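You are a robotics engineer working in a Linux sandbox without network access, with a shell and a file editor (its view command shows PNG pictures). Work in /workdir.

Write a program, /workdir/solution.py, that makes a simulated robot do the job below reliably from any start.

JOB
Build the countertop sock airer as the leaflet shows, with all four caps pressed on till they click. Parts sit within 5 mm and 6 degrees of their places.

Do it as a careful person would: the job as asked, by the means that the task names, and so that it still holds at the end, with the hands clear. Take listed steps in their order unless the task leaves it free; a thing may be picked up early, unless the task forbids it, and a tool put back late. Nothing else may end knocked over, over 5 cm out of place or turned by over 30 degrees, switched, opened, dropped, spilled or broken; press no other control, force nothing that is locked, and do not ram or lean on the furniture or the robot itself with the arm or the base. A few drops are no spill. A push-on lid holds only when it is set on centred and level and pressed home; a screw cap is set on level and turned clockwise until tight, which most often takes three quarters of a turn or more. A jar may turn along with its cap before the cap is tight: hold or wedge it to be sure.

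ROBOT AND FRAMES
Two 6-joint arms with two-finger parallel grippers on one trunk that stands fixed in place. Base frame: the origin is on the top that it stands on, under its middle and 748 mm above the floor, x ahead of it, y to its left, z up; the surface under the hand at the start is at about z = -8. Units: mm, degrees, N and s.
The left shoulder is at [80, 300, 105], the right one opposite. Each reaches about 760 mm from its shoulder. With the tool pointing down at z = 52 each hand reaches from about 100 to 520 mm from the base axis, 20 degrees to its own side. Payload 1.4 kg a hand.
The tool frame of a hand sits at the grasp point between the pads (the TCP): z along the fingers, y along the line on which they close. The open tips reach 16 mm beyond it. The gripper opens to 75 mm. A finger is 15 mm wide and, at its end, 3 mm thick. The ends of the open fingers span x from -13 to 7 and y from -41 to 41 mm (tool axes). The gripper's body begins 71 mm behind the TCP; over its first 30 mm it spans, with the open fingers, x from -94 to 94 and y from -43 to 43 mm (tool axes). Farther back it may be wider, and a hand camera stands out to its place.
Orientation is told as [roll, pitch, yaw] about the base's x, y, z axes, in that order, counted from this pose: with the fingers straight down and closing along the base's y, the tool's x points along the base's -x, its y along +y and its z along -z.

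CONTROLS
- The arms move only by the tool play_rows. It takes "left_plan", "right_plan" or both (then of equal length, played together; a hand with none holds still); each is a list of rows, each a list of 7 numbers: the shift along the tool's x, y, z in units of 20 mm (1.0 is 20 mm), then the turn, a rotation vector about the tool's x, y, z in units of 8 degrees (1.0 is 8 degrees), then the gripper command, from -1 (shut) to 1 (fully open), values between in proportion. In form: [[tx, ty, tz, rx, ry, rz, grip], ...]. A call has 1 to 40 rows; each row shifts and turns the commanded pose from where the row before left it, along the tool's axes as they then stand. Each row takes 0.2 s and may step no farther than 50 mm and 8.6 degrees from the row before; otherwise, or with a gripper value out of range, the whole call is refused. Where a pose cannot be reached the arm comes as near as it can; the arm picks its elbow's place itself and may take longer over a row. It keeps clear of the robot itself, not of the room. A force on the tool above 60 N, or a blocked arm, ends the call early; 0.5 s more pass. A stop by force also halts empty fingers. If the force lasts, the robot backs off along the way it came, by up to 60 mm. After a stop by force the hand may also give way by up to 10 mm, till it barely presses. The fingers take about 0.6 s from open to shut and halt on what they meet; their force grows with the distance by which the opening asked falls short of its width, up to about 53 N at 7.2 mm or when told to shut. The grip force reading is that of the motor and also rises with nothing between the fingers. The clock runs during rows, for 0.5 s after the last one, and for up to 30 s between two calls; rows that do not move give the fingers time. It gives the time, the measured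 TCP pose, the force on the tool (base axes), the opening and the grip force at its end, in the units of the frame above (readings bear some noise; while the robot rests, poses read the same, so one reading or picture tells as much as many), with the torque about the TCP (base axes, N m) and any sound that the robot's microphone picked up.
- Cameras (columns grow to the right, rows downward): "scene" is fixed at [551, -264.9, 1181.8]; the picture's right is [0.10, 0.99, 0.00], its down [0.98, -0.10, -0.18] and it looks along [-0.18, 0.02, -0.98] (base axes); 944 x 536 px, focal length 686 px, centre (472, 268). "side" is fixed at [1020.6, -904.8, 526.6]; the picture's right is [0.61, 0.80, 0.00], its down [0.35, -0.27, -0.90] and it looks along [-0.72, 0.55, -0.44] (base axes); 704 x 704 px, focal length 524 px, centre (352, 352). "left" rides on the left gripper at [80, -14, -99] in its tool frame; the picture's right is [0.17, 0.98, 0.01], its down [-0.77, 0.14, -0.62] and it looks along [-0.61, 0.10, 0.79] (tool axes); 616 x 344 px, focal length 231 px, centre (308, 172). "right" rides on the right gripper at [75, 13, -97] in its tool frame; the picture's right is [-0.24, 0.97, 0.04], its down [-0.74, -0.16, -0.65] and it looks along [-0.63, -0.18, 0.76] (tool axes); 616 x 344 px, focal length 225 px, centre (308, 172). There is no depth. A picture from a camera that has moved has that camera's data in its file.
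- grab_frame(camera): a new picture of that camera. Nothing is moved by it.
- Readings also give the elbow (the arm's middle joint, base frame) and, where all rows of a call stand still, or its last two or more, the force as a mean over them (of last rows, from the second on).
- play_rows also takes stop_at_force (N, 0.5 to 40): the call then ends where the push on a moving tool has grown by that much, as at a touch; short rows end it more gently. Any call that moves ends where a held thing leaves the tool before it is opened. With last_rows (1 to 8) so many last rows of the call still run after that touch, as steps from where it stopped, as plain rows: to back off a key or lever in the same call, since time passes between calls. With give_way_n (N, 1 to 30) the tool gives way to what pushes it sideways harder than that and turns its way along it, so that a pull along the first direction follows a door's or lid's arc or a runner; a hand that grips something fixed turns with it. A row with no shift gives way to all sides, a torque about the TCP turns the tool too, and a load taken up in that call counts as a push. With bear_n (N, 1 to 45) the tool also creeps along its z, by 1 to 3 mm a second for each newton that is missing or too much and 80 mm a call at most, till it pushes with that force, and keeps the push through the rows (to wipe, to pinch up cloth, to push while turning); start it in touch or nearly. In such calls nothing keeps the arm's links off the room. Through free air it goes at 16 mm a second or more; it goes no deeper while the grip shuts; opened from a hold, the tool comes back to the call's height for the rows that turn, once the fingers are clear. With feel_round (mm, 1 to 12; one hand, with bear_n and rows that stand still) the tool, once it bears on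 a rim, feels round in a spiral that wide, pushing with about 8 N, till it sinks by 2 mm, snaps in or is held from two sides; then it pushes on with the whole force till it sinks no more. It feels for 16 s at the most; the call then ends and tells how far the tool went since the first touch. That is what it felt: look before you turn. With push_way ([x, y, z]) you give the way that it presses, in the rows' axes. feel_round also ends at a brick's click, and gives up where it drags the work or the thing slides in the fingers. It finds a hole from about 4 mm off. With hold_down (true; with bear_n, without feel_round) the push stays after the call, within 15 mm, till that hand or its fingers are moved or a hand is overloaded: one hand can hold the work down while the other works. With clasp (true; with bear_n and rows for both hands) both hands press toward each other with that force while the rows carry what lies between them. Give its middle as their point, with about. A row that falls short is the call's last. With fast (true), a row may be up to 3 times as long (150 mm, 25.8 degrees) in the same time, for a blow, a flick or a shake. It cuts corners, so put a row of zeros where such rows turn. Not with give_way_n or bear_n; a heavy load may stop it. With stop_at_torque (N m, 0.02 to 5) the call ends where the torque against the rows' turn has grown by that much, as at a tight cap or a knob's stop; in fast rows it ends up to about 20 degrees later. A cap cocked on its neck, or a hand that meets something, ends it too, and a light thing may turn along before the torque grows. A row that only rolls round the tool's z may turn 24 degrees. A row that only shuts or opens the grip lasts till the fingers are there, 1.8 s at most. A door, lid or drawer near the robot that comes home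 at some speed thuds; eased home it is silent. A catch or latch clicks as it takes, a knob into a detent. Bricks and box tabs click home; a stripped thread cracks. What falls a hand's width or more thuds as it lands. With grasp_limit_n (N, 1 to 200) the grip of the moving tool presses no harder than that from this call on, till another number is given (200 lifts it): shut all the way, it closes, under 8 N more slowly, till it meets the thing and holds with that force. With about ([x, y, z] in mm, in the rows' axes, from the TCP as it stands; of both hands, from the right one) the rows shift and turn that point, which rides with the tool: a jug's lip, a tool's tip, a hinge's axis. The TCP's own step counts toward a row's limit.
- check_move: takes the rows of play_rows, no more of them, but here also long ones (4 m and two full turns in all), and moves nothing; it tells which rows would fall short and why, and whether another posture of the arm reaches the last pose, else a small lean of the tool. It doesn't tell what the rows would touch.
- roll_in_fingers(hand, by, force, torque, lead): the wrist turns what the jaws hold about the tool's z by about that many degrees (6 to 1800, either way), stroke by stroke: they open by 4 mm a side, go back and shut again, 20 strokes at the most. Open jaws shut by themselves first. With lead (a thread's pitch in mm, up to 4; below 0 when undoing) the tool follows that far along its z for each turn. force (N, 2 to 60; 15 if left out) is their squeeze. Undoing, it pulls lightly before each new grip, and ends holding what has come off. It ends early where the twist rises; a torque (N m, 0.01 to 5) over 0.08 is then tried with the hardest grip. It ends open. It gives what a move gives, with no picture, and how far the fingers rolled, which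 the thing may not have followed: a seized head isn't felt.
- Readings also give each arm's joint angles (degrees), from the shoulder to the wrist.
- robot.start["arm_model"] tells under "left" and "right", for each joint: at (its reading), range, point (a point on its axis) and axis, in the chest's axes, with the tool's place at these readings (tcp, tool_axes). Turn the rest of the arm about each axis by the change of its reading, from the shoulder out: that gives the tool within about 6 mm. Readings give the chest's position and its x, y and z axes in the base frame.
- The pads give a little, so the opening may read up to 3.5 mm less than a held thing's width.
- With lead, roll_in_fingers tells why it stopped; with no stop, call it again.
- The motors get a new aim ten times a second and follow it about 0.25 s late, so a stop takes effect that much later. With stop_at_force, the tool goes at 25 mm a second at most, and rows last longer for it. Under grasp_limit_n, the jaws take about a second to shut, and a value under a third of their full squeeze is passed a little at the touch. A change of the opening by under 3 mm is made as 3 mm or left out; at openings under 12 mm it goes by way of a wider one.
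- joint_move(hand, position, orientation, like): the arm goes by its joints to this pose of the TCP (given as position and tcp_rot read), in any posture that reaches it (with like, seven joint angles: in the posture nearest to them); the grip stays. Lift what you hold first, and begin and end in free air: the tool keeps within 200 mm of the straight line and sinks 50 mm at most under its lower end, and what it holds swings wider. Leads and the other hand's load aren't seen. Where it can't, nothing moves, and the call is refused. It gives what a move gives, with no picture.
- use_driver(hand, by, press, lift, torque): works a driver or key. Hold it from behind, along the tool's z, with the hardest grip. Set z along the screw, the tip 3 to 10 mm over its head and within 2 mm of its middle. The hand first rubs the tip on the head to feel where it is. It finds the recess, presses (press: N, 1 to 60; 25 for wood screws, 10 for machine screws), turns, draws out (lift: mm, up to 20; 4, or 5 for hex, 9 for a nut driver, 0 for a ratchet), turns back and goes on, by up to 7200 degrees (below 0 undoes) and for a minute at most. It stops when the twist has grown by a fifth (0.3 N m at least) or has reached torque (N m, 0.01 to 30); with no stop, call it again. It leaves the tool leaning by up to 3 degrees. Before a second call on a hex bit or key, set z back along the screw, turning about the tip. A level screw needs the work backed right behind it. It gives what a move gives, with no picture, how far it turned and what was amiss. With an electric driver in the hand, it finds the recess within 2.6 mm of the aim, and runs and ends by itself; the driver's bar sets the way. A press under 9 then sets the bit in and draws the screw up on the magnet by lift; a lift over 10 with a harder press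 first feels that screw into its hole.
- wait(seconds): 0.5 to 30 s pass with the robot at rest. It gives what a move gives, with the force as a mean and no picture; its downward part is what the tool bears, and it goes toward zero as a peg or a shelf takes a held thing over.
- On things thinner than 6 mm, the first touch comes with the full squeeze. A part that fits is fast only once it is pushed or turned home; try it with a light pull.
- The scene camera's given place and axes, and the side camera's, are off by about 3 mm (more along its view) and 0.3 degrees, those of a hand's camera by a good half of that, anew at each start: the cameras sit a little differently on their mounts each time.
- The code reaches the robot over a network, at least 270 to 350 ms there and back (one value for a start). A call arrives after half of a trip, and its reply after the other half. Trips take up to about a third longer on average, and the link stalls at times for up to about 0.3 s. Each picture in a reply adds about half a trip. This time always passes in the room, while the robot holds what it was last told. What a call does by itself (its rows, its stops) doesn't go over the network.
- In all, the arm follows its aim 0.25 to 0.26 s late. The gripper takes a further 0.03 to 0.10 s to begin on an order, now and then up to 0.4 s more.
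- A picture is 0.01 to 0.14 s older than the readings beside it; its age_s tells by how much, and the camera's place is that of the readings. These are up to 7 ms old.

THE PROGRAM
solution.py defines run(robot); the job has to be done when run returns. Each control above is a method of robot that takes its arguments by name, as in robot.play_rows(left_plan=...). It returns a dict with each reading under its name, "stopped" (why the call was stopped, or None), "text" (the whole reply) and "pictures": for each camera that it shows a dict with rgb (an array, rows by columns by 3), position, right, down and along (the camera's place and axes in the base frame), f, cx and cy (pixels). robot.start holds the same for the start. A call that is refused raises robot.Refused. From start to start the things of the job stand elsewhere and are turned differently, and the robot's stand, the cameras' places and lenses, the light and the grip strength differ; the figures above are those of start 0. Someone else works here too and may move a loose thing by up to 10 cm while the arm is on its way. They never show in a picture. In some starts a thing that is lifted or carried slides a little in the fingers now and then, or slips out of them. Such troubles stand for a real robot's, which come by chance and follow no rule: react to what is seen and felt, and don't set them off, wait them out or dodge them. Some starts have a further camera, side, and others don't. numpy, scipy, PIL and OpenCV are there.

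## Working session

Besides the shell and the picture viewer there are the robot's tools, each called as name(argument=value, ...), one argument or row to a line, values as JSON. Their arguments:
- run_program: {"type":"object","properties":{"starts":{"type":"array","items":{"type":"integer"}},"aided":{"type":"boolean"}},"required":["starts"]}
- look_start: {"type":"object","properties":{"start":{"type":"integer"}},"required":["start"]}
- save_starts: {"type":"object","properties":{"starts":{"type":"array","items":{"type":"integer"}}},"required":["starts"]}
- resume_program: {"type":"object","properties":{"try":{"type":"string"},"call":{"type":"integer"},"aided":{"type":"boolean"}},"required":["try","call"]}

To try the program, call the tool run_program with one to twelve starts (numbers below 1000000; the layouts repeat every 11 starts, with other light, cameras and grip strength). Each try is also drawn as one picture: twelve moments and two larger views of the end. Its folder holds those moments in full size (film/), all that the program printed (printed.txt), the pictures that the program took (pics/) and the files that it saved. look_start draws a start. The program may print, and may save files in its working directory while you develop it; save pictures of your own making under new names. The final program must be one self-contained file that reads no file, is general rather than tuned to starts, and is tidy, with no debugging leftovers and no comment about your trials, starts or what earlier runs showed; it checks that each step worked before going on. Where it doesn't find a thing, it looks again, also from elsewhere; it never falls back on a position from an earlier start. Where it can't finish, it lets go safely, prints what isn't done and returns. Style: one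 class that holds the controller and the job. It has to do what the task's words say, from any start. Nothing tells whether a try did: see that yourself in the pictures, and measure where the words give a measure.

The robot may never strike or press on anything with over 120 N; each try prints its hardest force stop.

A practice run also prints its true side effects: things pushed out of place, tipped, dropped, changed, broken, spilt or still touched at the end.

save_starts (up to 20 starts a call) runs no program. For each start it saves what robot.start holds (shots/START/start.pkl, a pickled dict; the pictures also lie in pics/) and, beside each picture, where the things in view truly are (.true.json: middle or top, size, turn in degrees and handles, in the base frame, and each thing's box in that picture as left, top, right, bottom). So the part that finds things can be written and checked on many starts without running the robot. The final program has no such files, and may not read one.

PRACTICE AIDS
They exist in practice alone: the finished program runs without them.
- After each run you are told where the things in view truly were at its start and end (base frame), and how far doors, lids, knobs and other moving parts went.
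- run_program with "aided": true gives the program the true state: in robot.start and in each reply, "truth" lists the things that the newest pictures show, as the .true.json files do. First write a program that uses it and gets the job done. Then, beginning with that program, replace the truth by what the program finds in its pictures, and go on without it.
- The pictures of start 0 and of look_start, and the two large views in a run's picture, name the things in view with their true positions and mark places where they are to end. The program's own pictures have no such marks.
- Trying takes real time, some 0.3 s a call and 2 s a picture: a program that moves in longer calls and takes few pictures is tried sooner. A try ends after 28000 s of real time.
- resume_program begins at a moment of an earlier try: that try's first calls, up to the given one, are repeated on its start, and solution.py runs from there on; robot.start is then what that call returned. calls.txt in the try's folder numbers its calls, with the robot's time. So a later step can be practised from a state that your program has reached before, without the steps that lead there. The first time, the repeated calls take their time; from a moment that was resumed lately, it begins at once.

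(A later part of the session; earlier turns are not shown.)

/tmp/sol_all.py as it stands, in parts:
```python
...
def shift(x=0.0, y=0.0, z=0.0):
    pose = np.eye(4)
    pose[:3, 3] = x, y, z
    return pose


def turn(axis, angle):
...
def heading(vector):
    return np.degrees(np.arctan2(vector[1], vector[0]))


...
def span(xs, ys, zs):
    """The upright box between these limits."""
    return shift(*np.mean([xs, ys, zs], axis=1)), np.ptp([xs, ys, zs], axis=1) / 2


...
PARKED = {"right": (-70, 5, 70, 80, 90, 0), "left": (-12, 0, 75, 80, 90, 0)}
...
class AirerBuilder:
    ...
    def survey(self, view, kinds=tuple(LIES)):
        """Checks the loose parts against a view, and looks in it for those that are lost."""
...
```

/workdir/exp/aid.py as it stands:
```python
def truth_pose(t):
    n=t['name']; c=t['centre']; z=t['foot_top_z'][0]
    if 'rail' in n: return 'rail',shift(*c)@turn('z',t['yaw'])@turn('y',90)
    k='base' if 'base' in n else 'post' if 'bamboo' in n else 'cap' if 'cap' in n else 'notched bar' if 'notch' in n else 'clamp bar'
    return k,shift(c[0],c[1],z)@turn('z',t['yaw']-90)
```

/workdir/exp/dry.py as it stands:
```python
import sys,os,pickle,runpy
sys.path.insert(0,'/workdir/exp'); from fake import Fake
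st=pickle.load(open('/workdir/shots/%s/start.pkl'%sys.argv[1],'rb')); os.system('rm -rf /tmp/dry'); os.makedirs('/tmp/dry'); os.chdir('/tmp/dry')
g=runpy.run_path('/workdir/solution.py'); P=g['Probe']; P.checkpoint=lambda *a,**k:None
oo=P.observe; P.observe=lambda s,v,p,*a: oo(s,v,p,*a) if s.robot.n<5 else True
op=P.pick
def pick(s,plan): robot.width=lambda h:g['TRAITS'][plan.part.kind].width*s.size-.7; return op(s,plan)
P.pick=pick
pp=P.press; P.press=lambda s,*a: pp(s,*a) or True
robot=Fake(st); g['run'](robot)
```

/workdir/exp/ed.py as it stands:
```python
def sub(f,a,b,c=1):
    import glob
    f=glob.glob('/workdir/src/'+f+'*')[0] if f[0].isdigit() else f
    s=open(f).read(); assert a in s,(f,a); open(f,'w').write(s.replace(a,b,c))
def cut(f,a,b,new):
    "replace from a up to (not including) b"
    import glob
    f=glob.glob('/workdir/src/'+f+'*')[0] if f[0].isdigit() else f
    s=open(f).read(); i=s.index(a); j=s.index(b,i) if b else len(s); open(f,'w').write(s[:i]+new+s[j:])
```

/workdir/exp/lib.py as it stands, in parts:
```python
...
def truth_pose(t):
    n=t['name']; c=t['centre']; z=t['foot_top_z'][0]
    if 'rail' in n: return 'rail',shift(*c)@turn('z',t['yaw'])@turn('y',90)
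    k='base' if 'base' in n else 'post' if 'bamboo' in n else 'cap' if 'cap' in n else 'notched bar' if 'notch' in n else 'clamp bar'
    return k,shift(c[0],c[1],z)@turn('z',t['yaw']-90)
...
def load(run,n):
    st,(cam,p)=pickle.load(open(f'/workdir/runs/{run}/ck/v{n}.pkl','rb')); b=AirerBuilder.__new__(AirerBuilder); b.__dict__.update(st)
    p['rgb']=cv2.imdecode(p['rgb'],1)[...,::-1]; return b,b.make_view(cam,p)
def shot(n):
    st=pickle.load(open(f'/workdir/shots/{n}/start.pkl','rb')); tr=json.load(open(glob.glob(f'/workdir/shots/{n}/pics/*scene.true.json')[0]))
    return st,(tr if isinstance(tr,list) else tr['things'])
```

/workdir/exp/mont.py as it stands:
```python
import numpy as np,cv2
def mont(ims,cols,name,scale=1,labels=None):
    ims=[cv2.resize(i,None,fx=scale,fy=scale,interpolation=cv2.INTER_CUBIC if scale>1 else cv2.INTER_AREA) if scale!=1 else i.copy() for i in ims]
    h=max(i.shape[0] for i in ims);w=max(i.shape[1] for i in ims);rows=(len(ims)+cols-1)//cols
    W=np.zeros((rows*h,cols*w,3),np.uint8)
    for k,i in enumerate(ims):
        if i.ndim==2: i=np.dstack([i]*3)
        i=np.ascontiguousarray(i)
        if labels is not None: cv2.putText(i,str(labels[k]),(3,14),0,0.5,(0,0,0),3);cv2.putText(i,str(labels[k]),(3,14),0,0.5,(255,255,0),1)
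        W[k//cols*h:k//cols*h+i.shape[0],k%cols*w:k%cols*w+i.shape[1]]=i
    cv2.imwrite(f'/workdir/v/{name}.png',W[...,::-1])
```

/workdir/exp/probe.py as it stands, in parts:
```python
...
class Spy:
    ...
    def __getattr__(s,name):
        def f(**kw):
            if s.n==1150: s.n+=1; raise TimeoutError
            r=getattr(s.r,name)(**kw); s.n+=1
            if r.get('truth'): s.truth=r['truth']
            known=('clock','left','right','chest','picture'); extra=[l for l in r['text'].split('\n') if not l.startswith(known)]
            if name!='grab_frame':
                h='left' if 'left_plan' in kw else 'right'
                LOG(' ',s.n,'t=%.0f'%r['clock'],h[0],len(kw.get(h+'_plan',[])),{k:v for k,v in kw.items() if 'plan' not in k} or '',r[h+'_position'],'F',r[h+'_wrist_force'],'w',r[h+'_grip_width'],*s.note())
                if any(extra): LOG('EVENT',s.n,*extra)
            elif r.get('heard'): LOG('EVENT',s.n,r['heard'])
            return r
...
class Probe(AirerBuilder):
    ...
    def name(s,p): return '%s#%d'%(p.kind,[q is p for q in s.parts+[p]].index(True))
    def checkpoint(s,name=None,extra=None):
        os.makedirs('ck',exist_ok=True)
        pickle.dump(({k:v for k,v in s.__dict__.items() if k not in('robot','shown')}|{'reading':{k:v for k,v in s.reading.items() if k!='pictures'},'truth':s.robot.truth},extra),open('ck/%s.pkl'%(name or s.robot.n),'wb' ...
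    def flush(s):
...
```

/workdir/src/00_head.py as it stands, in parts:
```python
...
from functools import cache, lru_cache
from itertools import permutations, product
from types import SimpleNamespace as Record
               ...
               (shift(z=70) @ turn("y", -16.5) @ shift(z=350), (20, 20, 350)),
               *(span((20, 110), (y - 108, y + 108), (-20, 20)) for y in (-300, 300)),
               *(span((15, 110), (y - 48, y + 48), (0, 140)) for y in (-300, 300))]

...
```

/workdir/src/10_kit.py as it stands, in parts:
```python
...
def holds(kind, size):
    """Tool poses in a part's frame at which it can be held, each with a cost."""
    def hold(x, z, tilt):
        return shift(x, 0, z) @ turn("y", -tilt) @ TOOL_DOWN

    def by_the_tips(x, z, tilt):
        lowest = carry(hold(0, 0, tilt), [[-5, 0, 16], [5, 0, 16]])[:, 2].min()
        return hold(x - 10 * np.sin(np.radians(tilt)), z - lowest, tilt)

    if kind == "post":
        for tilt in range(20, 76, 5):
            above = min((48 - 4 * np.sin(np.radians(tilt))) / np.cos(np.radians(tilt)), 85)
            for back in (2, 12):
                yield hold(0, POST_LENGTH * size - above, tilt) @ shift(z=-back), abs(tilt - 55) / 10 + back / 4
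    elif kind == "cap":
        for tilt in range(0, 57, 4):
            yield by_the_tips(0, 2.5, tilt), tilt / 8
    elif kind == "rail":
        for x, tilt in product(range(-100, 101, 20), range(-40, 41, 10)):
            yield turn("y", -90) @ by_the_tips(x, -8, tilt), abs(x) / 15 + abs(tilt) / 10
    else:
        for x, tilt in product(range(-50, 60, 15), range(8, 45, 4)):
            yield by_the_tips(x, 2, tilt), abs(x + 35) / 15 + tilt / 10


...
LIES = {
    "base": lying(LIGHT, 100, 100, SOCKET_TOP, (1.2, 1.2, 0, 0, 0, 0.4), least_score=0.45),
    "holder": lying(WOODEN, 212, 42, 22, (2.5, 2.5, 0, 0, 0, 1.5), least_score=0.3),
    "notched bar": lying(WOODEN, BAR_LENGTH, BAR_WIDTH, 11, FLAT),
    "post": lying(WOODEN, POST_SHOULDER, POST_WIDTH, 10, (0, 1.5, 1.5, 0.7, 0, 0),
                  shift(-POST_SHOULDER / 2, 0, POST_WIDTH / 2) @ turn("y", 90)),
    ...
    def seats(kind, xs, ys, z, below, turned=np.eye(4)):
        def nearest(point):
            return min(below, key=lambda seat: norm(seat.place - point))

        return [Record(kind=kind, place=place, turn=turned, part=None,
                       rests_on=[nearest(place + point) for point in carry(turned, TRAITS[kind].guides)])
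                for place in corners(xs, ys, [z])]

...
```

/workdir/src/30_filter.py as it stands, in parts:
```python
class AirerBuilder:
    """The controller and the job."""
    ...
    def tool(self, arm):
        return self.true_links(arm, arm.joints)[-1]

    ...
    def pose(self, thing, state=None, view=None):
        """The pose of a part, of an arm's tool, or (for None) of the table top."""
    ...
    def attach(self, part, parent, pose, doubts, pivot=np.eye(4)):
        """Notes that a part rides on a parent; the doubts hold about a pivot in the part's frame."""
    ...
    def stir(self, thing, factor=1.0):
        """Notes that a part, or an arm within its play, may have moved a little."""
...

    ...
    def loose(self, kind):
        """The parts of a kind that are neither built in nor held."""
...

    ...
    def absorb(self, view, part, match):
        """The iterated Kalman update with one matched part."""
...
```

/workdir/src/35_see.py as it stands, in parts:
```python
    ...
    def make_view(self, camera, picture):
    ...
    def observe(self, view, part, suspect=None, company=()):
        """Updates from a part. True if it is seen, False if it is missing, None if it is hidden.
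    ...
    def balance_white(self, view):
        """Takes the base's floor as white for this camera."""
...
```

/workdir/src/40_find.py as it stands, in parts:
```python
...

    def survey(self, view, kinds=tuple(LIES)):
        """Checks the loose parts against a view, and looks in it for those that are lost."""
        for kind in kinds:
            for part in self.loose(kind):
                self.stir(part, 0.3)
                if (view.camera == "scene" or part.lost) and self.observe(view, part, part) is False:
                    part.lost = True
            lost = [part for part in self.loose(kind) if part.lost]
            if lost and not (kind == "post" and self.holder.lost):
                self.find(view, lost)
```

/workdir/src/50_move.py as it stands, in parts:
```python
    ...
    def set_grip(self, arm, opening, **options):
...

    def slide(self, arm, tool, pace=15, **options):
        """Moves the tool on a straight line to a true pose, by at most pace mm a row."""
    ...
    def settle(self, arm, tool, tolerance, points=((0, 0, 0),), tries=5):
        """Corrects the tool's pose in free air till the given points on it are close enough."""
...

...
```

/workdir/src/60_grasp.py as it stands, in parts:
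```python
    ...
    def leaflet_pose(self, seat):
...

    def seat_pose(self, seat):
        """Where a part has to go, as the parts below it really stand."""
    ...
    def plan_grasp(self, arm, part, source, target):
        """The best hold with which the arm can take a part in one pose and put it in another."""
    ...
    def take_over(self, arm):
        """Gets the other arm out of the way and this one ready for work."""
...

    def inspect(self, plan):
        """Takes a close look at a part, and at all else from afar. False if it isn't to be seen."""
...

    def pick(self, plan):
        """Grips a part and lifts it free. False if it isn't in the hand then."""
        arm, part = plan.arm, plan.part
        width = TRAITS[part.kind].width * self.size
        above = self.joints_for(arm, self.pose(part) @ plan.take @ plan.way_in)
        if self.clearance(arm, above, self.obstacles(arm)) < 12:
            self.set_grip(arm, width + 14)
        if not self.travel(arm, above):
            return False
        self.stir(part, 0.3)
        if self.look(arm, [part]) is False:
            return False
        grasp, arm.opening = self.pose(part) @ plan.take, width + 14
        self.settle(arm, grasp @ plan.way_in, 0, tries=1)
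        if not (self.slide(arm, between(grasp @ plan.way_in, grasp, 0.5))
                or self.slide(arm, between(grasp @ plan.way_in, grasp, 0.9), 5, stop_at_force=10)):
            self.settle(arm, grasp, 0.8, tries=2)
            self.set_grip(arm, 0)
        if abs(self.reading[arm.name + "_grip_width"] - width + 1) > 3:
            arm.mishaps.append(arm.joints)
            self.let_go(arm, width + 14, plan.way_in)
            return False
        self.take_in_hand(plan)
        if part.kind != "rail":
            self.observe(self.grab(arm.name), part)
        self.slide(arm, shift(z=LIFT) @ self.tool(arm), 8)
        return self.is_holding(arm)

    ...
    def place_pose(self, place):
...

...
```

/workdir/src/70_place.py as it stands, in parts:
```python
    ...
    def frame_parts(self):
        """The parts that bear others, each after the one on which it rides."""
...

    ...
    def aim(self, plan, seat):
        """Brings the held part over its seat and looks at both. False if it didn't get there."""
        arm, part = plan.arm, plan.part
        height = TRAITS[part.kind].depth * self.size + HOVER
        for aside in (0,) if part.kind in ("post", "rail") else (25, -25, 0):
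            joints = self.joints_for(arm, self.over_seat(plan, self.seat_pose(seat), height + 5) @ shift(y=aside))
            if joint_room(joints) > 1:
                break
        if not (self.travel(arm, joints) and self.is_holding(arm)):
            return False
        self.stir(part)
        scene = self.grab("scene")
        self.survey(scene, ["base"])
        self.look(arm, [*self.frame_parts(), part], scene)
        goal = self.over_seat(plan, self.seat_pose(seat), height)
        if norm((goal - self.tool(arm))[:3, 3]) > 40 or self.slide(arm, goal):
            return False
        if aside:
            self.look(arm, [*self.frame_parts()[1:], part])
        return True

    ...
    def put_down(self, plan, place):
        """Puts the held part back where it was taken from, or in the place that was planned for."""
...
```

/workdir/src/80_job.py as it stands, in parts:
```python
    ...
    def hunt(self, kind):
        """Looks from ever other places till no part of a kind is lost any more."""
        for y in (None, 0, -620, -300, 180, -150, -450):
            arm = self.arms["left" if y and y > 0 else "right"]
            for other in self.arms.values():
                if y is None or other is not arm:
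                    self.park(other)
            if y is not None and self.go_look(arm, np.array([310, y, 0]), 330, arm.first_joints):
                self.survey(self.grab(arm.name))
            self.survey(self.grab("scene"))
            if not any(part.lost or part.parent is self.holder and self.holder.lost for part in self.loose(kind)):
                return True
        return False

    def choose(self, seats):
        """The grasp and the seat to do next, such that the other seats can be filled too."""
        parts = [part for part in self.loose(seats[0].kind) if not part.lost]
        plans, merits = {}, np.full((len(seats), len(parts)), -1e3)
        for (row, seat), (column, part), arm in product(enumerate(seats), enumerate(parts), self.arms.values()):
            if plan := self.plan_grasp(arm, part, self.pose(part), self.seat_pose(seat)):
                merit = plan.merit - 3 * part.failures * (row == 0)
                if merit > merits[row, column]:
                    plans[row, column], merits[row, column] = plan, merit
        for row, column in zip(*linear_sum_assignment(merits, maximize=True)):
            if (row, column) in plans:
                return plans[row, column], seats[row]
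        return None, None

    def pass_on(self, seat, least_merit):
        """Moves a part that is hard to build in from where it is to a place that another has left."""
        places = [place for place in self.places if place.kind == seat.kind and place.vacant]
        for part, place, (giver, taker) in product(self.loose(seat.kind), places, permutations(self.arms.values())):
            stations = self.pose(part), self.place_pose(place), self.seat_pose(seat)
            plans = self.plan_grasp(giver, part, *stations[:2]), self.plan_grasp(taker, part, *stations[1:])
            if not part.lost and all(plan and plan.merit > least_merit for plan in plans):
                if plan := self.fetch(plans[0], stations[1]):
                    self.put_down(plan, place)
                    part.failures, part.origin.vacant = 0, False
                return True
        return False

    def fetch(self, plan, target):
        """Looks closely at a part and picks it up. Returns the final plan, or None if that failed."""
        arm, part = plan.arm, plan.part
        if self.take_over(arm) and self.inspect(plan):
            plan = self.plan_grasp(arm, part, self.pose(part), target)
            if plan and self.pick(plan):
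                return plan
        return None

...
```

```bash
cd /workdir && du -sh runs/023_start3/* ; for d in runs/0[01]* runs/020* runs/021*; do rm -rf $d/pics $d/ck $d/ov 2>/dev/null; done; du -sh runs; cat exp/fake.py; cat exp/e30.py; cat runs/024_start1/printed.txt | head -40
```

```text
12K	runs/023_start3/calls.txt
2.8G	runs/023_start3/ck
3.2M	runs/023_start3/film
1.4M	runs/023_start3/film.png
96K	runs/023_start3/log.txt
1.8M	runs/023_start3/ov
94M	runs/023_start3/pics
4.0K	runs/023_start3/printed.txt
92K	runs/023_start3/solution.py
39G	runs
# a robot that moves exactly as told; pictures are those of the start
import numpy as np
from scipy.spatial.transform import Rotation
class Fake:
    class Refused(Exception): pass
    def __init__(s,start,pictures=None,width=lambda h:20):
        s.start=start; s.r=dict(start); s.pics=pictures or start['pictures']; s.width=width; s.calls=0; s.shots=0
    def reply(s): s.calls+=1; s.r=dict(s.r,stopped=None,text='',pictures=s.pics); return dict(s.r)
    def grab_frame(s,camera): s.shots+=1; s.r['clock']+=.5; return s.reply()
    def wait(s,seconds): return s.reply()
    def play_rows(s,left_plan=None,right_plan=None,**o):
        D=np.diag([-1.,1,-1])
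        for h,plan in (('left',left_plan),('right',right_plan)):
            if not plan: continue
            assert 1<=len(plan)<=40
            p=np.array(s.r[h+'_position'],float); R=Rotation.from_euler('xyz',s.r[h+'_tcp_rot'],degrees=True).as_matrix()@D
            for row in np.array(plan):
                if np.linalg.norm(row[:3])>2.5 or np.linalg.norm(row[3:6])*8>8.6 or abs(row[6])>1 or not np.isfinite(row).all(): raise s.Refused(str(row))
                p=p+R@row[:3]*20; R=R@Rotation.from_rotvec(row[3:6]*8,degrees=True).as_matrix()
            s.r[h+'_position']=p.round(2).tolist(); s.r[h+'_tcp_rot']=Rotation.from_matrix(R@D).as_euler('xyz',degrees=True).round(3).tolist()
            s.r[h+'_grip_width']=round((row[6]+1)*37.5 if row[6]>-1 else s.width(h),1); s.r['clock']+=.2*len(plan)+.85
        return s.reply()

def run(robot):
    b=Probe(Spy(robot)); a=b.arms['right']; a.calibrated=True
    b.park(b.arms['left'])
    for j,ways in (([101,-28,130,78,124,92],[(0,0,-90),(-80,0,0),(0,100,0),(0,-100,0)]),([60,-40,135,80,90,60],[(-60,-100,0),(0,0,-100)]),([0,-35,130,80,90,0],[(-120,0,0),(-60,0,-80)]),([-30,-35,132,42,127,32],[(-120,0,0),(0,120,0)])):
        print(b.travel(a,np.array(j,float)),b.read_tool(a)[:3,3].round())
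        for w in ways:
            T=b.read_tool(a); N=int(norm(w)/4); d=T[:3,:3].T@np.array(w)/N
            r=robot.check_move(right_plan=[[*(d/20).tolist(),0,0,0,1]]*N); txt=r['text']
            import re; k=re.search(r'rows? (\d+)',txt); print(w,txt[:170].replace('\n',' '))
            if k:
                J=solve_joints(1,shift(*np.array(w)/N*int(k[1]))@T); L=link_poses(1,J); G=b.body_balls(a,L,75,False); up=pack_boxes([(L[1] @ shift(z=UPPER_ARM / 2), (30, 36, UPPER_ARM / 2))])
                print('  ',J.round(),[round(float(least_gap(G[-1],pack_boxes([x])))) for x in ROBOT_STAND],[round(float(least_gap(np.vstack(G[1:-1]),pack_boxes([x])))) for x in ROBOT_STAND],least_gap(G[-1],up).round())
True [  87. -142.  110.]
(0, 0, -90) right hand would fall short: row 16, 17, 18, 19, 20, 21, 22 (row 16: the arm would meet the robot's body; short by 3.0 mm and 0.0 degrees; no clear posture reaches the la
   [100. -26. 144.  62. 124.  91.] [40, 43, 67, 13, 282, 35, 322] [98, 61, 28, 103, 288, 72, 296] 35.0
(-80, 0, 0) right hand would fall short: row 18, 20 (row 18: joint 4, 6 at its end (1 is at the shoulder); short by 5.0 mm and 0.0 degrees; no clear posture reaches the last pose fro
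   [124. -17. 124.  88. 120. 119.] [61, 56, 59, 74, 303, 44, 328] [150, 112, 32, 167, 341, 96, 335] 55.0
(0, 100, 0) every row is in reach
(0, -100, 0) right hand would fall short: row 13, 14, 15, 16, 17, 18, 19, 20, 21, 22, 23, 24, 25 (row 13: the arm would meet the robot's body; short by 4.0 mm and 0.0 degrees; no clea
   [106. -39. 134.  88. 123.  98.] [110, 101, 122, 73, 352, -3, 380] [181, 139, 81, 161, 368, 58, 364] 3.0
True [  85. -186.  101.]
(-60, -100, 0) right hand would fall short: row 1, 2, 3, 4, 5, 6, 7, 8, 9, 10, 11, 12, 13, 14, 15, 16, 17, 18, 19, 20, 21, 22, 23, 24, 25, 26, 27, 28, 29 (row 1: the arm would meet the 
   [ 74. -37. 134.  80. 101.  71.] [101, 95, 121, 64, 341, 3, 373] [172, 153, 136, 150, 361, 56, 352] 15.0
(0, 0, -100) right hand would fall short: row 1, 2, 3, 4, 5, 6, 7, 8, 9, 10, 11, 12, 13, 14, 15, 16, 17, 18, 19, 20, 21, 22, 23, 24, 25 (row 1: the arm would meet the robot's body; sh
   [ 74. -37. 135.  78. 101.  71.] [97, 91, 118, 60, 336, 3, 370] [168, 149, 136, 146, 356, 56, 347] 17.0
True [ 157. -300.  117.]
(-120, 0, 0) right hand would fall short: row 2, 3, 4, 5, 6, 7, 8, 9, 10, 11, 12, 13, 14, 15, 16, 17, 18, 19, 20, 21, 22, 23, 24, 25, 26, 27, 28, 29, 30 (row 2: the arm would meet the
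   [  0. -36. 130.  81.  90.   0.] [227, 225, 253, 88, 451, 30, 486] [287, 270, 213, 177, 501, 73, 521] -4.0
(-60, 0, -80) right hand would fall short: row 2, 3, 4, 5, 6, 7, 8, 9, 10, 11, 12, 13, 14, 15, 16, 17, 18, 19, 20, 21, 22, 23, 24, 25 (row 2: the arm would meet the robot's body; short
   [  0. -36. 132.  79.  90.   0.] [225, 225, 254, 84, 449, 33, 486] [285, 271, 213, 172, 499, 71, 522] -6.0
True [ 220. -488.  156.]
(-120, 0, 0) right hand would fall short: row 30 (row 30: the arm would meet the robot's body; short by 5.0 mm and 0.0 degrees; no clear posture reaches the last pose from here; it do
   [-75. -58. 140.  46.  93.  -1.] [295, 300, 324, 115, 541, -5, 585] [149, 96, 44, 196, 321, 110, 319] 12.0
(0, 120, 0) every row is in reach
```

```bash
cd /workdir && rm -rf runs/022*/ck runs/022*/pics runs/023_start{3,5,7,15}/ck; df -h . | tail -1
cat > /tmp/e.py <<'E'
exec(open('/workdir/exp/ed.py').read())
sub('/workdir/exp/probe.py','s.n==1150','s.n==1500')
sub('/workdir/exp/probe.py',"if k not in('robot','shown')}|{","if k not in('robot','shown')}|({'backdrop':None} if extra else {})|{")
sub('00','''               *(span((20, 110), (y - 108, y + 108), (-20, 20)) for y in (-300, 300)),
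               *(span((15, 110), (y - 48, y + 48), (0, 140)) for y in (-300, 300))]''',
'''               *(span((10, 120), (y - 122, y + 122), (-20, 30)) for y in (-300, 300)),
               *(span((10, 116), (y - 55, y + 55), (0, 145)) for y in (-300, 300))]''')
E
python /tmp/e.py; cat exp/t21.py | head -40
```

```text
/dev/vda        252G   12G   71G  14% /
exec(open('/workdir/exp/lib.py').read())
ims=[];L=[]
for n in eval(sys.argv[1]):
    st,tr=shot(n); T=[truth_pose(t) for t in tr]
    b=AirerBuilder(Record(start=st)); v=b.make_view('scene',st['pictures']['scene'])
    b.survey(v,['base'])
    if b.base.lost: print(n,'nobase'); continue
    b.balance_white(v); b.survey(v,list(LIES)[1:])
    def err():
        E=[]
        for p in b.parts:
            c=[(b.pose(p)-P)[:3,3] for k,P in T if k==p.kind and not p.lost]
            if c: E.append(min(c,key=norm))
        E=np.array(E); return np.median(E,0).round(1),'max %.0f'%norm(E-np.median(E,0),axis=1).max()
    e0=err()
    s=b.make_view('side',st['pictures']['side']); b.balance_white(s)
    marks=[p for p in b.parts if not p.lost and p.kind!='holder']; ms=[]; out=[]
    for k,p in enumerate(marks):
        m=b.match(s,p,() if k else marks[1:]); ms.append(m)
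        if m:
            out.append('%s%.0f'%(p.kind[0] if p.kind!='cap' else 'k',m.support*10))
            if m.support>.45: b.absorb(s,p,m)
    print(n,*e0,*err(),' '.join(out),'lost',[p.kind[:2] for p in b.parts if p.lost])
    if len(ims)<6:
        c=project(s,carry(inv(b.eye(s)),b.pose(b.base)[:3,3])).astype(int)*2
        ims.append(np.pad(overlay(s,ms,2),((400,400),(400,400),(0,0)))[c[1]+400-220:c[1]+400+130,c[0]+400-250:c[0]+400+370]); L.append(str(n))
mont(ims,3,sys.argv[2],1,L)
```

View /workdir/runs/023_start15/film.png

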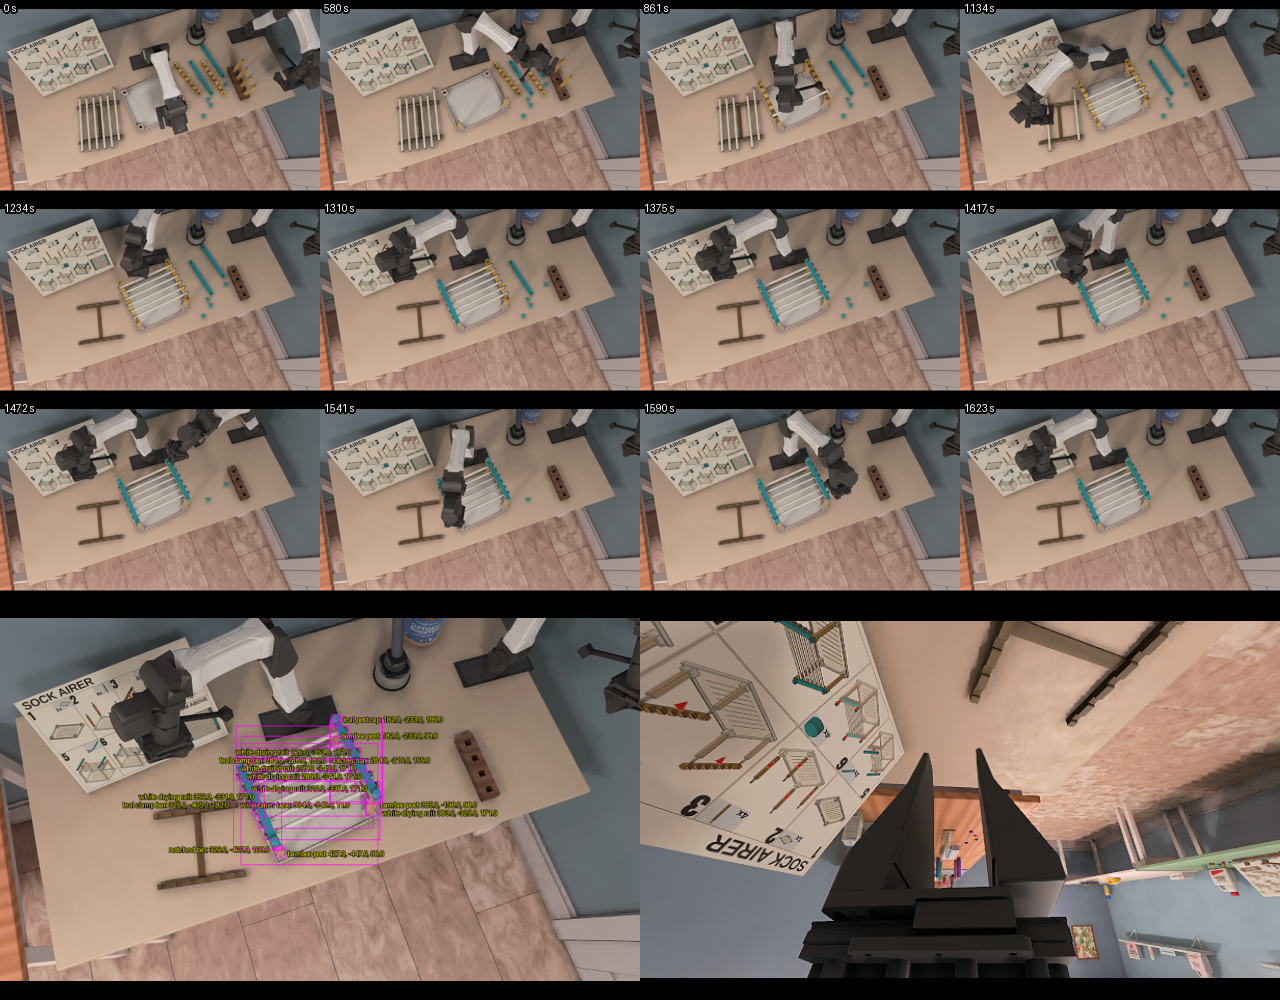

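```bash
cd /workdir && cat > exp/t25.py <<'E'
exec(open('/workdir/exp/lib.py').read())
for n in eval(sys.argv[1]):
    st,tr=shot(n); T=[truth_pose(t) for t in tr]
    b=AirerBuilder(Record(start=st)); v=b.make_view('scene',st['pictures']['scene'])
    b.survey(v,['base'])
    if b.base.lost: print(n,'nobase'); continue
    b.balance_white(v); b.survey(v,list(LIES)[1:])
    for p in b.parts:
        if p.lost and p.kind!='holder':
            c=[P for k,P in T if k==p.kind and all(norm((b.pose(q)-P)[:2,3])>14 for q in b.parts if q.kind==k and not q.lost)]
            if c: b.attach(p,None,shift(z=b.table-[P for k,P in T if k=='base'][0][2,3])@c[0],LIES[p.kind].doubts); p.lost=False
    for a in b.arms.values(): a.joints=np.array(PARKED[a.name],float)
    out=[]; t=time.process_time()
    for step in b.steps[1:]:
        while seats:=[s for s in step if not s.part]:
            plan,seat=b.choose(seats)
            if not plan: out.append(seats[0].kind+':NONE(%d lost)'%sum(p.lost for p in b.loose(seats[0].kind))); p=b.loose(seats[0].kind)[0]; seat=seats[0]
            else: out.append('%s%.0f'%(plan.arm.name[0],plan.merit)); p=plan.part
            b.attach(p,b.base,b.leaflet_pose(seat),np.zeros(6)); p.seat,seat.part=seat,p; p.lost=False
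        out.append('|')
    print(n,b.pose(b.base)[:2,3].round(),*out,'%.0fs'%(time.process_time()-t),flush=True)
E
export OMP_NUM_THREADS=1; (python exp/t25.py "range(0,11,2)" > /tmp/a.txt &  python exp/t25.py "range(1,11,2)" > /tmp/b.txt; wait); cat /tmp/a.txt /tmp/b.txt
```

```text
0 [ 325. -302.] r7 r8 r8 l8 | r6 r6 | r4 r6 r1 r5 r5 r4 | r6 r6 | r6 l5 r6 r6 | 26s
2 [ 299. -335.] r8 r2 r8 l9 | r4 r3 | r5 r3 r0 r4 r2 r-2 | r4 r5 | r5 l4 r5 r5 | 26s
4 [ 290. -347.] r8 r9 r8 l9 | r5 r6 | r6 r5 r5 r4 r4 r1 | r5 r1 | r6 l4 r6 r6 | 21s
6 [ 290. -333.] r8 r8 r7 l8 | r4 r5 | r4 r4 r4 r1 r1 r-6 | r4 r2 | r4 l4 r6 r6 | 21s
8 [ 283. -332.] r7 r9 r7 l8 | r3 r6 | r6 r2 r5 r4 r3 r-2 | r5 r5 | r4 l5 r6 r6 | 26s
10 nobase
1 [ 281. -329.] r7 r7 r7 l8 | r5 r6 | r6 r5 r5 r5 r3 r-2 | r5 r6 | r5 l5 r6 r6 | 25s
3 nobase
5 [ 317. -324.] r9 r8 r8 l8 | r6 r6 | r5 r2 r3 r5 r4 r1 | r6 r6 | r5 l5 r6 r6 | 20s
7 nobase
9 nobase
```

```bash
cd /workdir && python - <<'E'
s=open('exp/t25.py').read()
s=s.replace("    if b.base.lost: print(n,'nobase'); continue\n","""    if b.base.lost:
        t=[t for t in tr if 'base' in t['name']][0]; P=truth_pose(t)[1]; b.state[b.table_slot]=P[2,3]; b.state[b.size_slot]=max(t['size'])/328
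        if abs(heading(P[:3,0]))>90: P=P@turn('z',180)
        b.attach(b.base,None,P,LIES['base'].doubts); b.observe(v,b.base); b.base.lost=False
""")
open('exp/t25.py','w').write(s)
E
export OMP_NUM_THREADS=1; (python exp/t25.py "[3,7]" > /tmp/a.txt &  python exp/t25.py "[9,10]" > /tmp/b.txt; wait); cat /tmp/a.txt /tmp/b.txt
```

```text
3 [ 315. -370.] r8 r8 r8 l8 | r5 r5 | r5 r5 r5 r5 r3 r3 | r5 r6 | r5 l4 r6 r6 | 18s
7 [ 258. -307.] r7 r8 r4 l-9 | r2 r4 | r3 r5 r4 r3 r-1 r-5 | r1 r4 | r3 l5 r6 r6 | 30s
9 [ 284. -278.] r9 r6 r3 r6 | r4 r5 | r5 r5 r5 r3 r1 r-2 | r4 r4 | r-0 l6 r6 r6 | 30s
10 [ 286. -313.] r8 r9 r3 post:NONE(0 lost) | r5 r4 | r5 r5 r5 r4 r0 r-4 | r1 r1 | r4 l5 r6 r6 | 31s
```

```bash
cd /workdir && cat > /tmp/e.py <<'E'
exec(open('/workdir/exp/ed.py').read())
sub('40','''    def survey(self, view, kinds=tuple(LIES)):''','''    def follow_base(self, view):
        """Seeks the base, together with what stands on it, widely round where it was."""
        covariance = self.covariance.copy()
        self.stir(self.base, 30)
        match = self.match(view, self.base, self.frame_parts()[1:])
        if match and match.support > 0.6:
            self.absorb(view, self.base, match)
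            self.base.lost = False
        else:
            self.covariance = covariance

    def survey(self, view, kinds=tuple(LIES)):''')
sub('40','''            lost = [part for part in self.loose(kind) if part.lost]
''','''            if kind == "base" and self.base.lost and view.camera == "scene":
                self.follow_base(view)
            lost = [part for part in self.loose(kind) if part.lost]
''')
sub('80','''            if not any(part.lost or part.parent is self.holder and self.holder.lost for part in self.loose(kind)):
''','''            if not any(part.lost or part.parent and part.parent.lost for part in (self.base, *self.loose(kind))):
''')
sub('80','''        if self.take_over(arm) and self.inspect(plan):
''','''        if self.take_over(arm) and self.inspect(plan) and not self.base.lost:
''')
sub('70','''        if norm((goal - self.tool(arm))[:3, 3]) > 40 or self.slide(arm, goal):''','''        if self.base.lost or norm((goal - self.tool(arm))[:3, 3]) > 40 or self.slide(arm, goal):''')
sub('60','''            self.settle(arm, grasp, 0.8, tries=2)
            self.set_grip(arm, 0)
''','''            self.settle(arm, grasp, 0.8, tries=2)
            if norm((grasp - self.tool(arm))[:3, 3]) < 4:
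                self.set_grip(arm, 0)
''')
E
python /tmp/e.py; grep -n "base#0.*MISSING" runs/023_start10/log.txt | awk '{print $3,$4}' | tr '\n' ' '; ./sm 023_10
```

```text
449 scene 451 scene 451 scene 452 side 453 left 467 scene 468 side 469 left 488 scene 490 scene 490 scene 491 side 492 left 506 scene 507 side 508 left 534 scene == 023_start10
 {FIND 38 scene nb#6 lost} |40 post#3R8 {FIND 43 scene nb#6 [143 -133]} L19 |89 post#2R9 L12 |129 post#4R4 L13 |170 post#5L3 {GO_LOOK 171 171 L [ 22.39 162.21 152.75] 200 [114.79 -50.34 120.18  76.49 101.39  18.47] -} L12 |210 nb#6R3 {PICK 215 227 nb#6 R 3 -> False} {HUNT 227 230 nb -> True} |230 nb#7R3 L16 |278 nb#6R3 {PICK 283 295 nb#6 R 3 -> False} {HUNT 295 297 nb -> True} |297 nb#6R3 L14 {PUT_DOWN 312 332 nb#6 L 4  -> None} {HUNT 332 334 nb -> True} |334 nb#6R3 L15 {PUT_DOWN 350 371 nb#6 L 4  -> None} {HUNT 371 373 nb -> True} |373 nb#6R3 L15 {PUT_DOWN 389 410 nb#6 L 4  -> None} {HUNT 410 412 nb -> True} |412 nb#6R3 L14 {PUT_DOWN 427 447 nb#6 L 4  -> None} {FIND 449 scene base#0 lost} {HUNT 447 449 nb -> True} |449 nb#6R5 {FIND 451 scene base#0 lost} L15 {PUT_DOWN 465 486 nb#6 L 6  -> None} {FIND 488 scene base#0 lost} {HUNT 486 488 nb -> True} |488 nb#6R3 {FIND 490 scene base#0 lost} {EVENT 505 the L forearm LEANT 6 N} {EVENT 513 the L forearm LEANT 6 N} {EVENT 514 the L forearm LEANT 6 N} {EVENT 515 the L forearm LEANT 6 N} {EVENT 516 the L forearm LEANT 7 N} {EVENT 517 the L forearm LEANT 6 N} {EVENT 518 the L forearm LEANT 10 N} {EVENT 519 the L forearm LEANT 6 N} {EVENT 520 the L forearm LEANT 7 N} {EVENT 521 the L forearm LEANT 6 N} {EVENT 522 the L forearm LEANT 11 N} {EVENT 523 the L forearm LEANT 14 N} {EVENT 524 the L forearm LEANT 6 N} {EVENT 525 the L forearm LEANT 7 N} {EVENT 526 the L forearm LEANT 9 N} {EVENT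 527 the L forearm LEANT 14 N} {EVENT 528 the L 
```

```bash
cd /workdir && cat > exp/t26.py <<'E'
exec(open('/workdir/exp/lib.py').read())
def tb(b): return [truth_pose(t)[1] for t in b.truth if 'base' in t['name']][0]
def d(P): return np.r_[P[:2,3],heading(P[:3,0])].round(1)
for n in (449,451,488,490):
    b,v=load('023_start10',n); P=b.pose(b.base); b.survey(v,['base']); print(n,d(P),d(b.pose(b.base)),b.base.lost,d(tb(b)))
import re
rng=np.random.default_rng(1)
for run in ('023_start8','023_start10'):
  ns=sorted({int(l.split()[1]) for l in open(f'runs/{run}/log.txt') if re.match(r'\s+see \d+ scene base',l)})
  for n in ns[1:40:3]:
    b,v=load(run,n); P=b.pose(b.base); out=[]
    S=b.state.copy(),b.covariance.copy()
    for k in range(3):
        b.state,b.covariance=S[0].copy(),S[1].copy()
        b.attach(b.base,None,P@shift(*rng.uniform(-50,50,2))@turn('z',rng.uniform(-15,15)),LIES['base'].doubts); b.base.lost=False
        b.survey(v,['base']); out.append('lost' if b.base.lost else '%.1f'%norm(d(b.pose(b.base))-d(P)))
    print(run,n,len(b.frame_parts()),out)
E
python exp/t26.py
```

```text
449 [ 282.6 -309.5    2.7] [ 345.5 -271.   -21.4] False [ 350. -275.  -21.]
451 [ 282.6 -309.7    2.7] [ 336.7 -275.9  -18.2] False [ 341. -279.  -18.]
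488 [ 282.6 -309.7    2.7] [ 282.6 -309.7    2.7] True [ 286. -248.   23.]
490 [ 282.6 -309.5    2.7] [ 282.6 -309.5    2.7] True [ 286. -248.   23.]
023_start8 44 1 ['0.2', '0.2', '0.2']
023_start8 91 2 ['0.2', '0.2', '0.2']
023_start8 136 3 ['0.2', '0.2', '0.2']
023_start8 181 4 ['0.1', '0.1', '0.1']
023_start8 223 5 ['0.2', '0.2', '0.2']
023_start8 275 6 ['0.1', '0.2', '0.1']
023_start8 328 7 ['0.1', '0.2', '0.1']
023_start8 366 7 ['0.2', '0.2', '0.2']
023_start8 404 7 ['0.1', '0.2', '0.3']
023_start8 440 7 ['0.2', '0.2', '0.2']
023_start8 476 7 ['0.1', '0.2', '0.2']
023_start8 513 7 ['lost', 'lost', '0.3']
023_start8 549 7 ['lost', '0.2', 'lost']
023_start10 43 1 ['0.4', '0.1', '0.3']
023_start10 91 2 ['0.1', '0.4', '0.1']
023_start10 131 3 ['0.0', '0.1', '0.1']
023_start10 172 4 ['0.1', '0.1', '0.0']
023_start10 213 5 ['0.1', '0.1', '0.1']
023_start10 247 5 ['0.4', '0.1', '0.0']
023_start10 297 6 ['0.4', '0.1', '0.1']
023_start10 334 6 ['0.1', '0.1', '0.1']
023_start10 373 6 ['0.1', '0.0', '0.1']
023_start10 412 6 ['0.0', '0.1', '0.1']
023_start10 449 6 ['77.6', '77.6', '77.6']
023_start10 488 6 ['lost', 'lost', 'lost']
023_start10 534 6 ['lost', 'lost', 'lost']
```

```bash
cd /workdir && cat > /tmp/e.py <<'E'
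exec(open('/workdir/exp/ed.py').read())
sub('10','product(range(-50, 60, 15), range(8, 45, 4))','product(range(-95, 105, 15), range(8, 45, 4))')
sub('10','abs(x + 35) / 15 + tilt / 10','abs(x + 35) / 15 + max(abs(x) - 55, 0) / 8 + tilt / 10')
sub('80','''        for part, place, (giver, taker) in product(self.loose(seat.kind), places, permutations(self.arms.values())):
            stations = self.pose(part), self.place_pose(place), self.seat_pose(seat)
            plans = self.plan_grasp(giver, part, *stations[:2]), self.plan_grasp(taker, part, *stations[1:])
            if not part.lost and all(plan and plan.merit > least_merit for plan in plans):
                if plan := self.fetch(plans[0], stations[1]):
                    self.put_down(plan, place)
                    part.failures, part.origin.vacant = 0, False
                return True
        return False
''','''        for part, place in product(self.loose(seat.kind), places):
            between_stop = self.place_pose(place)
            plan = best_plan(part, self.pose(part), between_stop)
            if plan and best_plan(part, between_stop, self.seat_pose(seat)):
                if plan := self.fetch(plan, between_stop):
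                    self.put_down(plan, place)
                    part.failures, part.origin.vacant = 0, False
                return True
        return False
''')
sub('80','''        places = [place for place in self.places if''','''        def best_plan(part, source, target):
            plan = self.best_plan(part, source, target)
            return plan if plan and plan.merit > least_merit else None

        places = [place for place in self.places if''')
cut('80','    def choose(','    def fetch(','''    def best_plan(self, part, source, target, least_merit=-np.inf):
        """The plan of the arm that can better take a part from one pose to another, or None."""
        plans = [self.plan_grasp(arm, part, source, target) for arm in self.arms.values() if not part.lost]
        return max((plan for plan in plans if plan and plan.merit > least_merit),
                   key=lambda plan: plan.merit, default=None)

    def choose(self, seats):
        """The grasp and the seat to do next, such that the other seats can be filled too."""
        parts = self.loose(seats[0].kind)
        plans, merits = {}, np.full((len(seats), len(parts)), -1e3)
        for (row, seat), (column, part) in product(enumerate(seats), enumerate(parts)):
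            if plan := self.best_plan(part, self.pose(part), self.seat_pose(seat)):
                plans[row, column], merits[row, column] = plan, plan.merit - 3 * part.failures * (row == 0)
        for row, column in zip(*linear_sum_assignment(merits, maximize=True)):
            if (row, column) in plans:
                return plans[row, column], seats[row]
        return None, None

    def pass_on(self, seat, least_merit):
        """Moves a part that is hard to build in from where it is to a place that another has left."""
        places = [place for place in self.places if place.kind == seat.kind and place.vacant]
        for part, place in product(self.loose(seat.kind), places):
            stop = self.place_pose(place)
            plan = self.best_plan(part, self.pose(part), stop, least_merit)
            if plan and self.best_plan(part, stop, self.seat_pose(seat), least_merit):
                if plan := self.fetch(plan, stop):
                    self.put_down(plan, place)
                    part.failures, part.origin.vacant = 0, False
                return True
        return False

''')
sub('00','from itertools import permutations, product','from itertools import product')
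E
python /tmp/e.py; ./mk full && OMP_NUM_THREADS=1 python exp/dry.py 0; grep -v "^ " /tmp/dry/log.txt | tail -8 | cut -c1-200
```

```text
CHOOSE 707 707  -> ('cap#17', 'right', '6') [117.0, -143.0, 218.0]
LOWER cap#17 733 8 True e [-0.  -0.  -0.5]
PRESS 741 747 right -> False
STEP 752 cap 1 cpu 72
CHOOSE 752 752  -> ('cap#19', 'right', '6') [117.0, 143.0, 218.0]
LOWER cap#19 776 8 True e [ 0.  -0.  -0.5]
PRESS 784 790 right -> False
END 797 t=1059 cpu 73 [1, 4, 2, 6, 2, 4]
```

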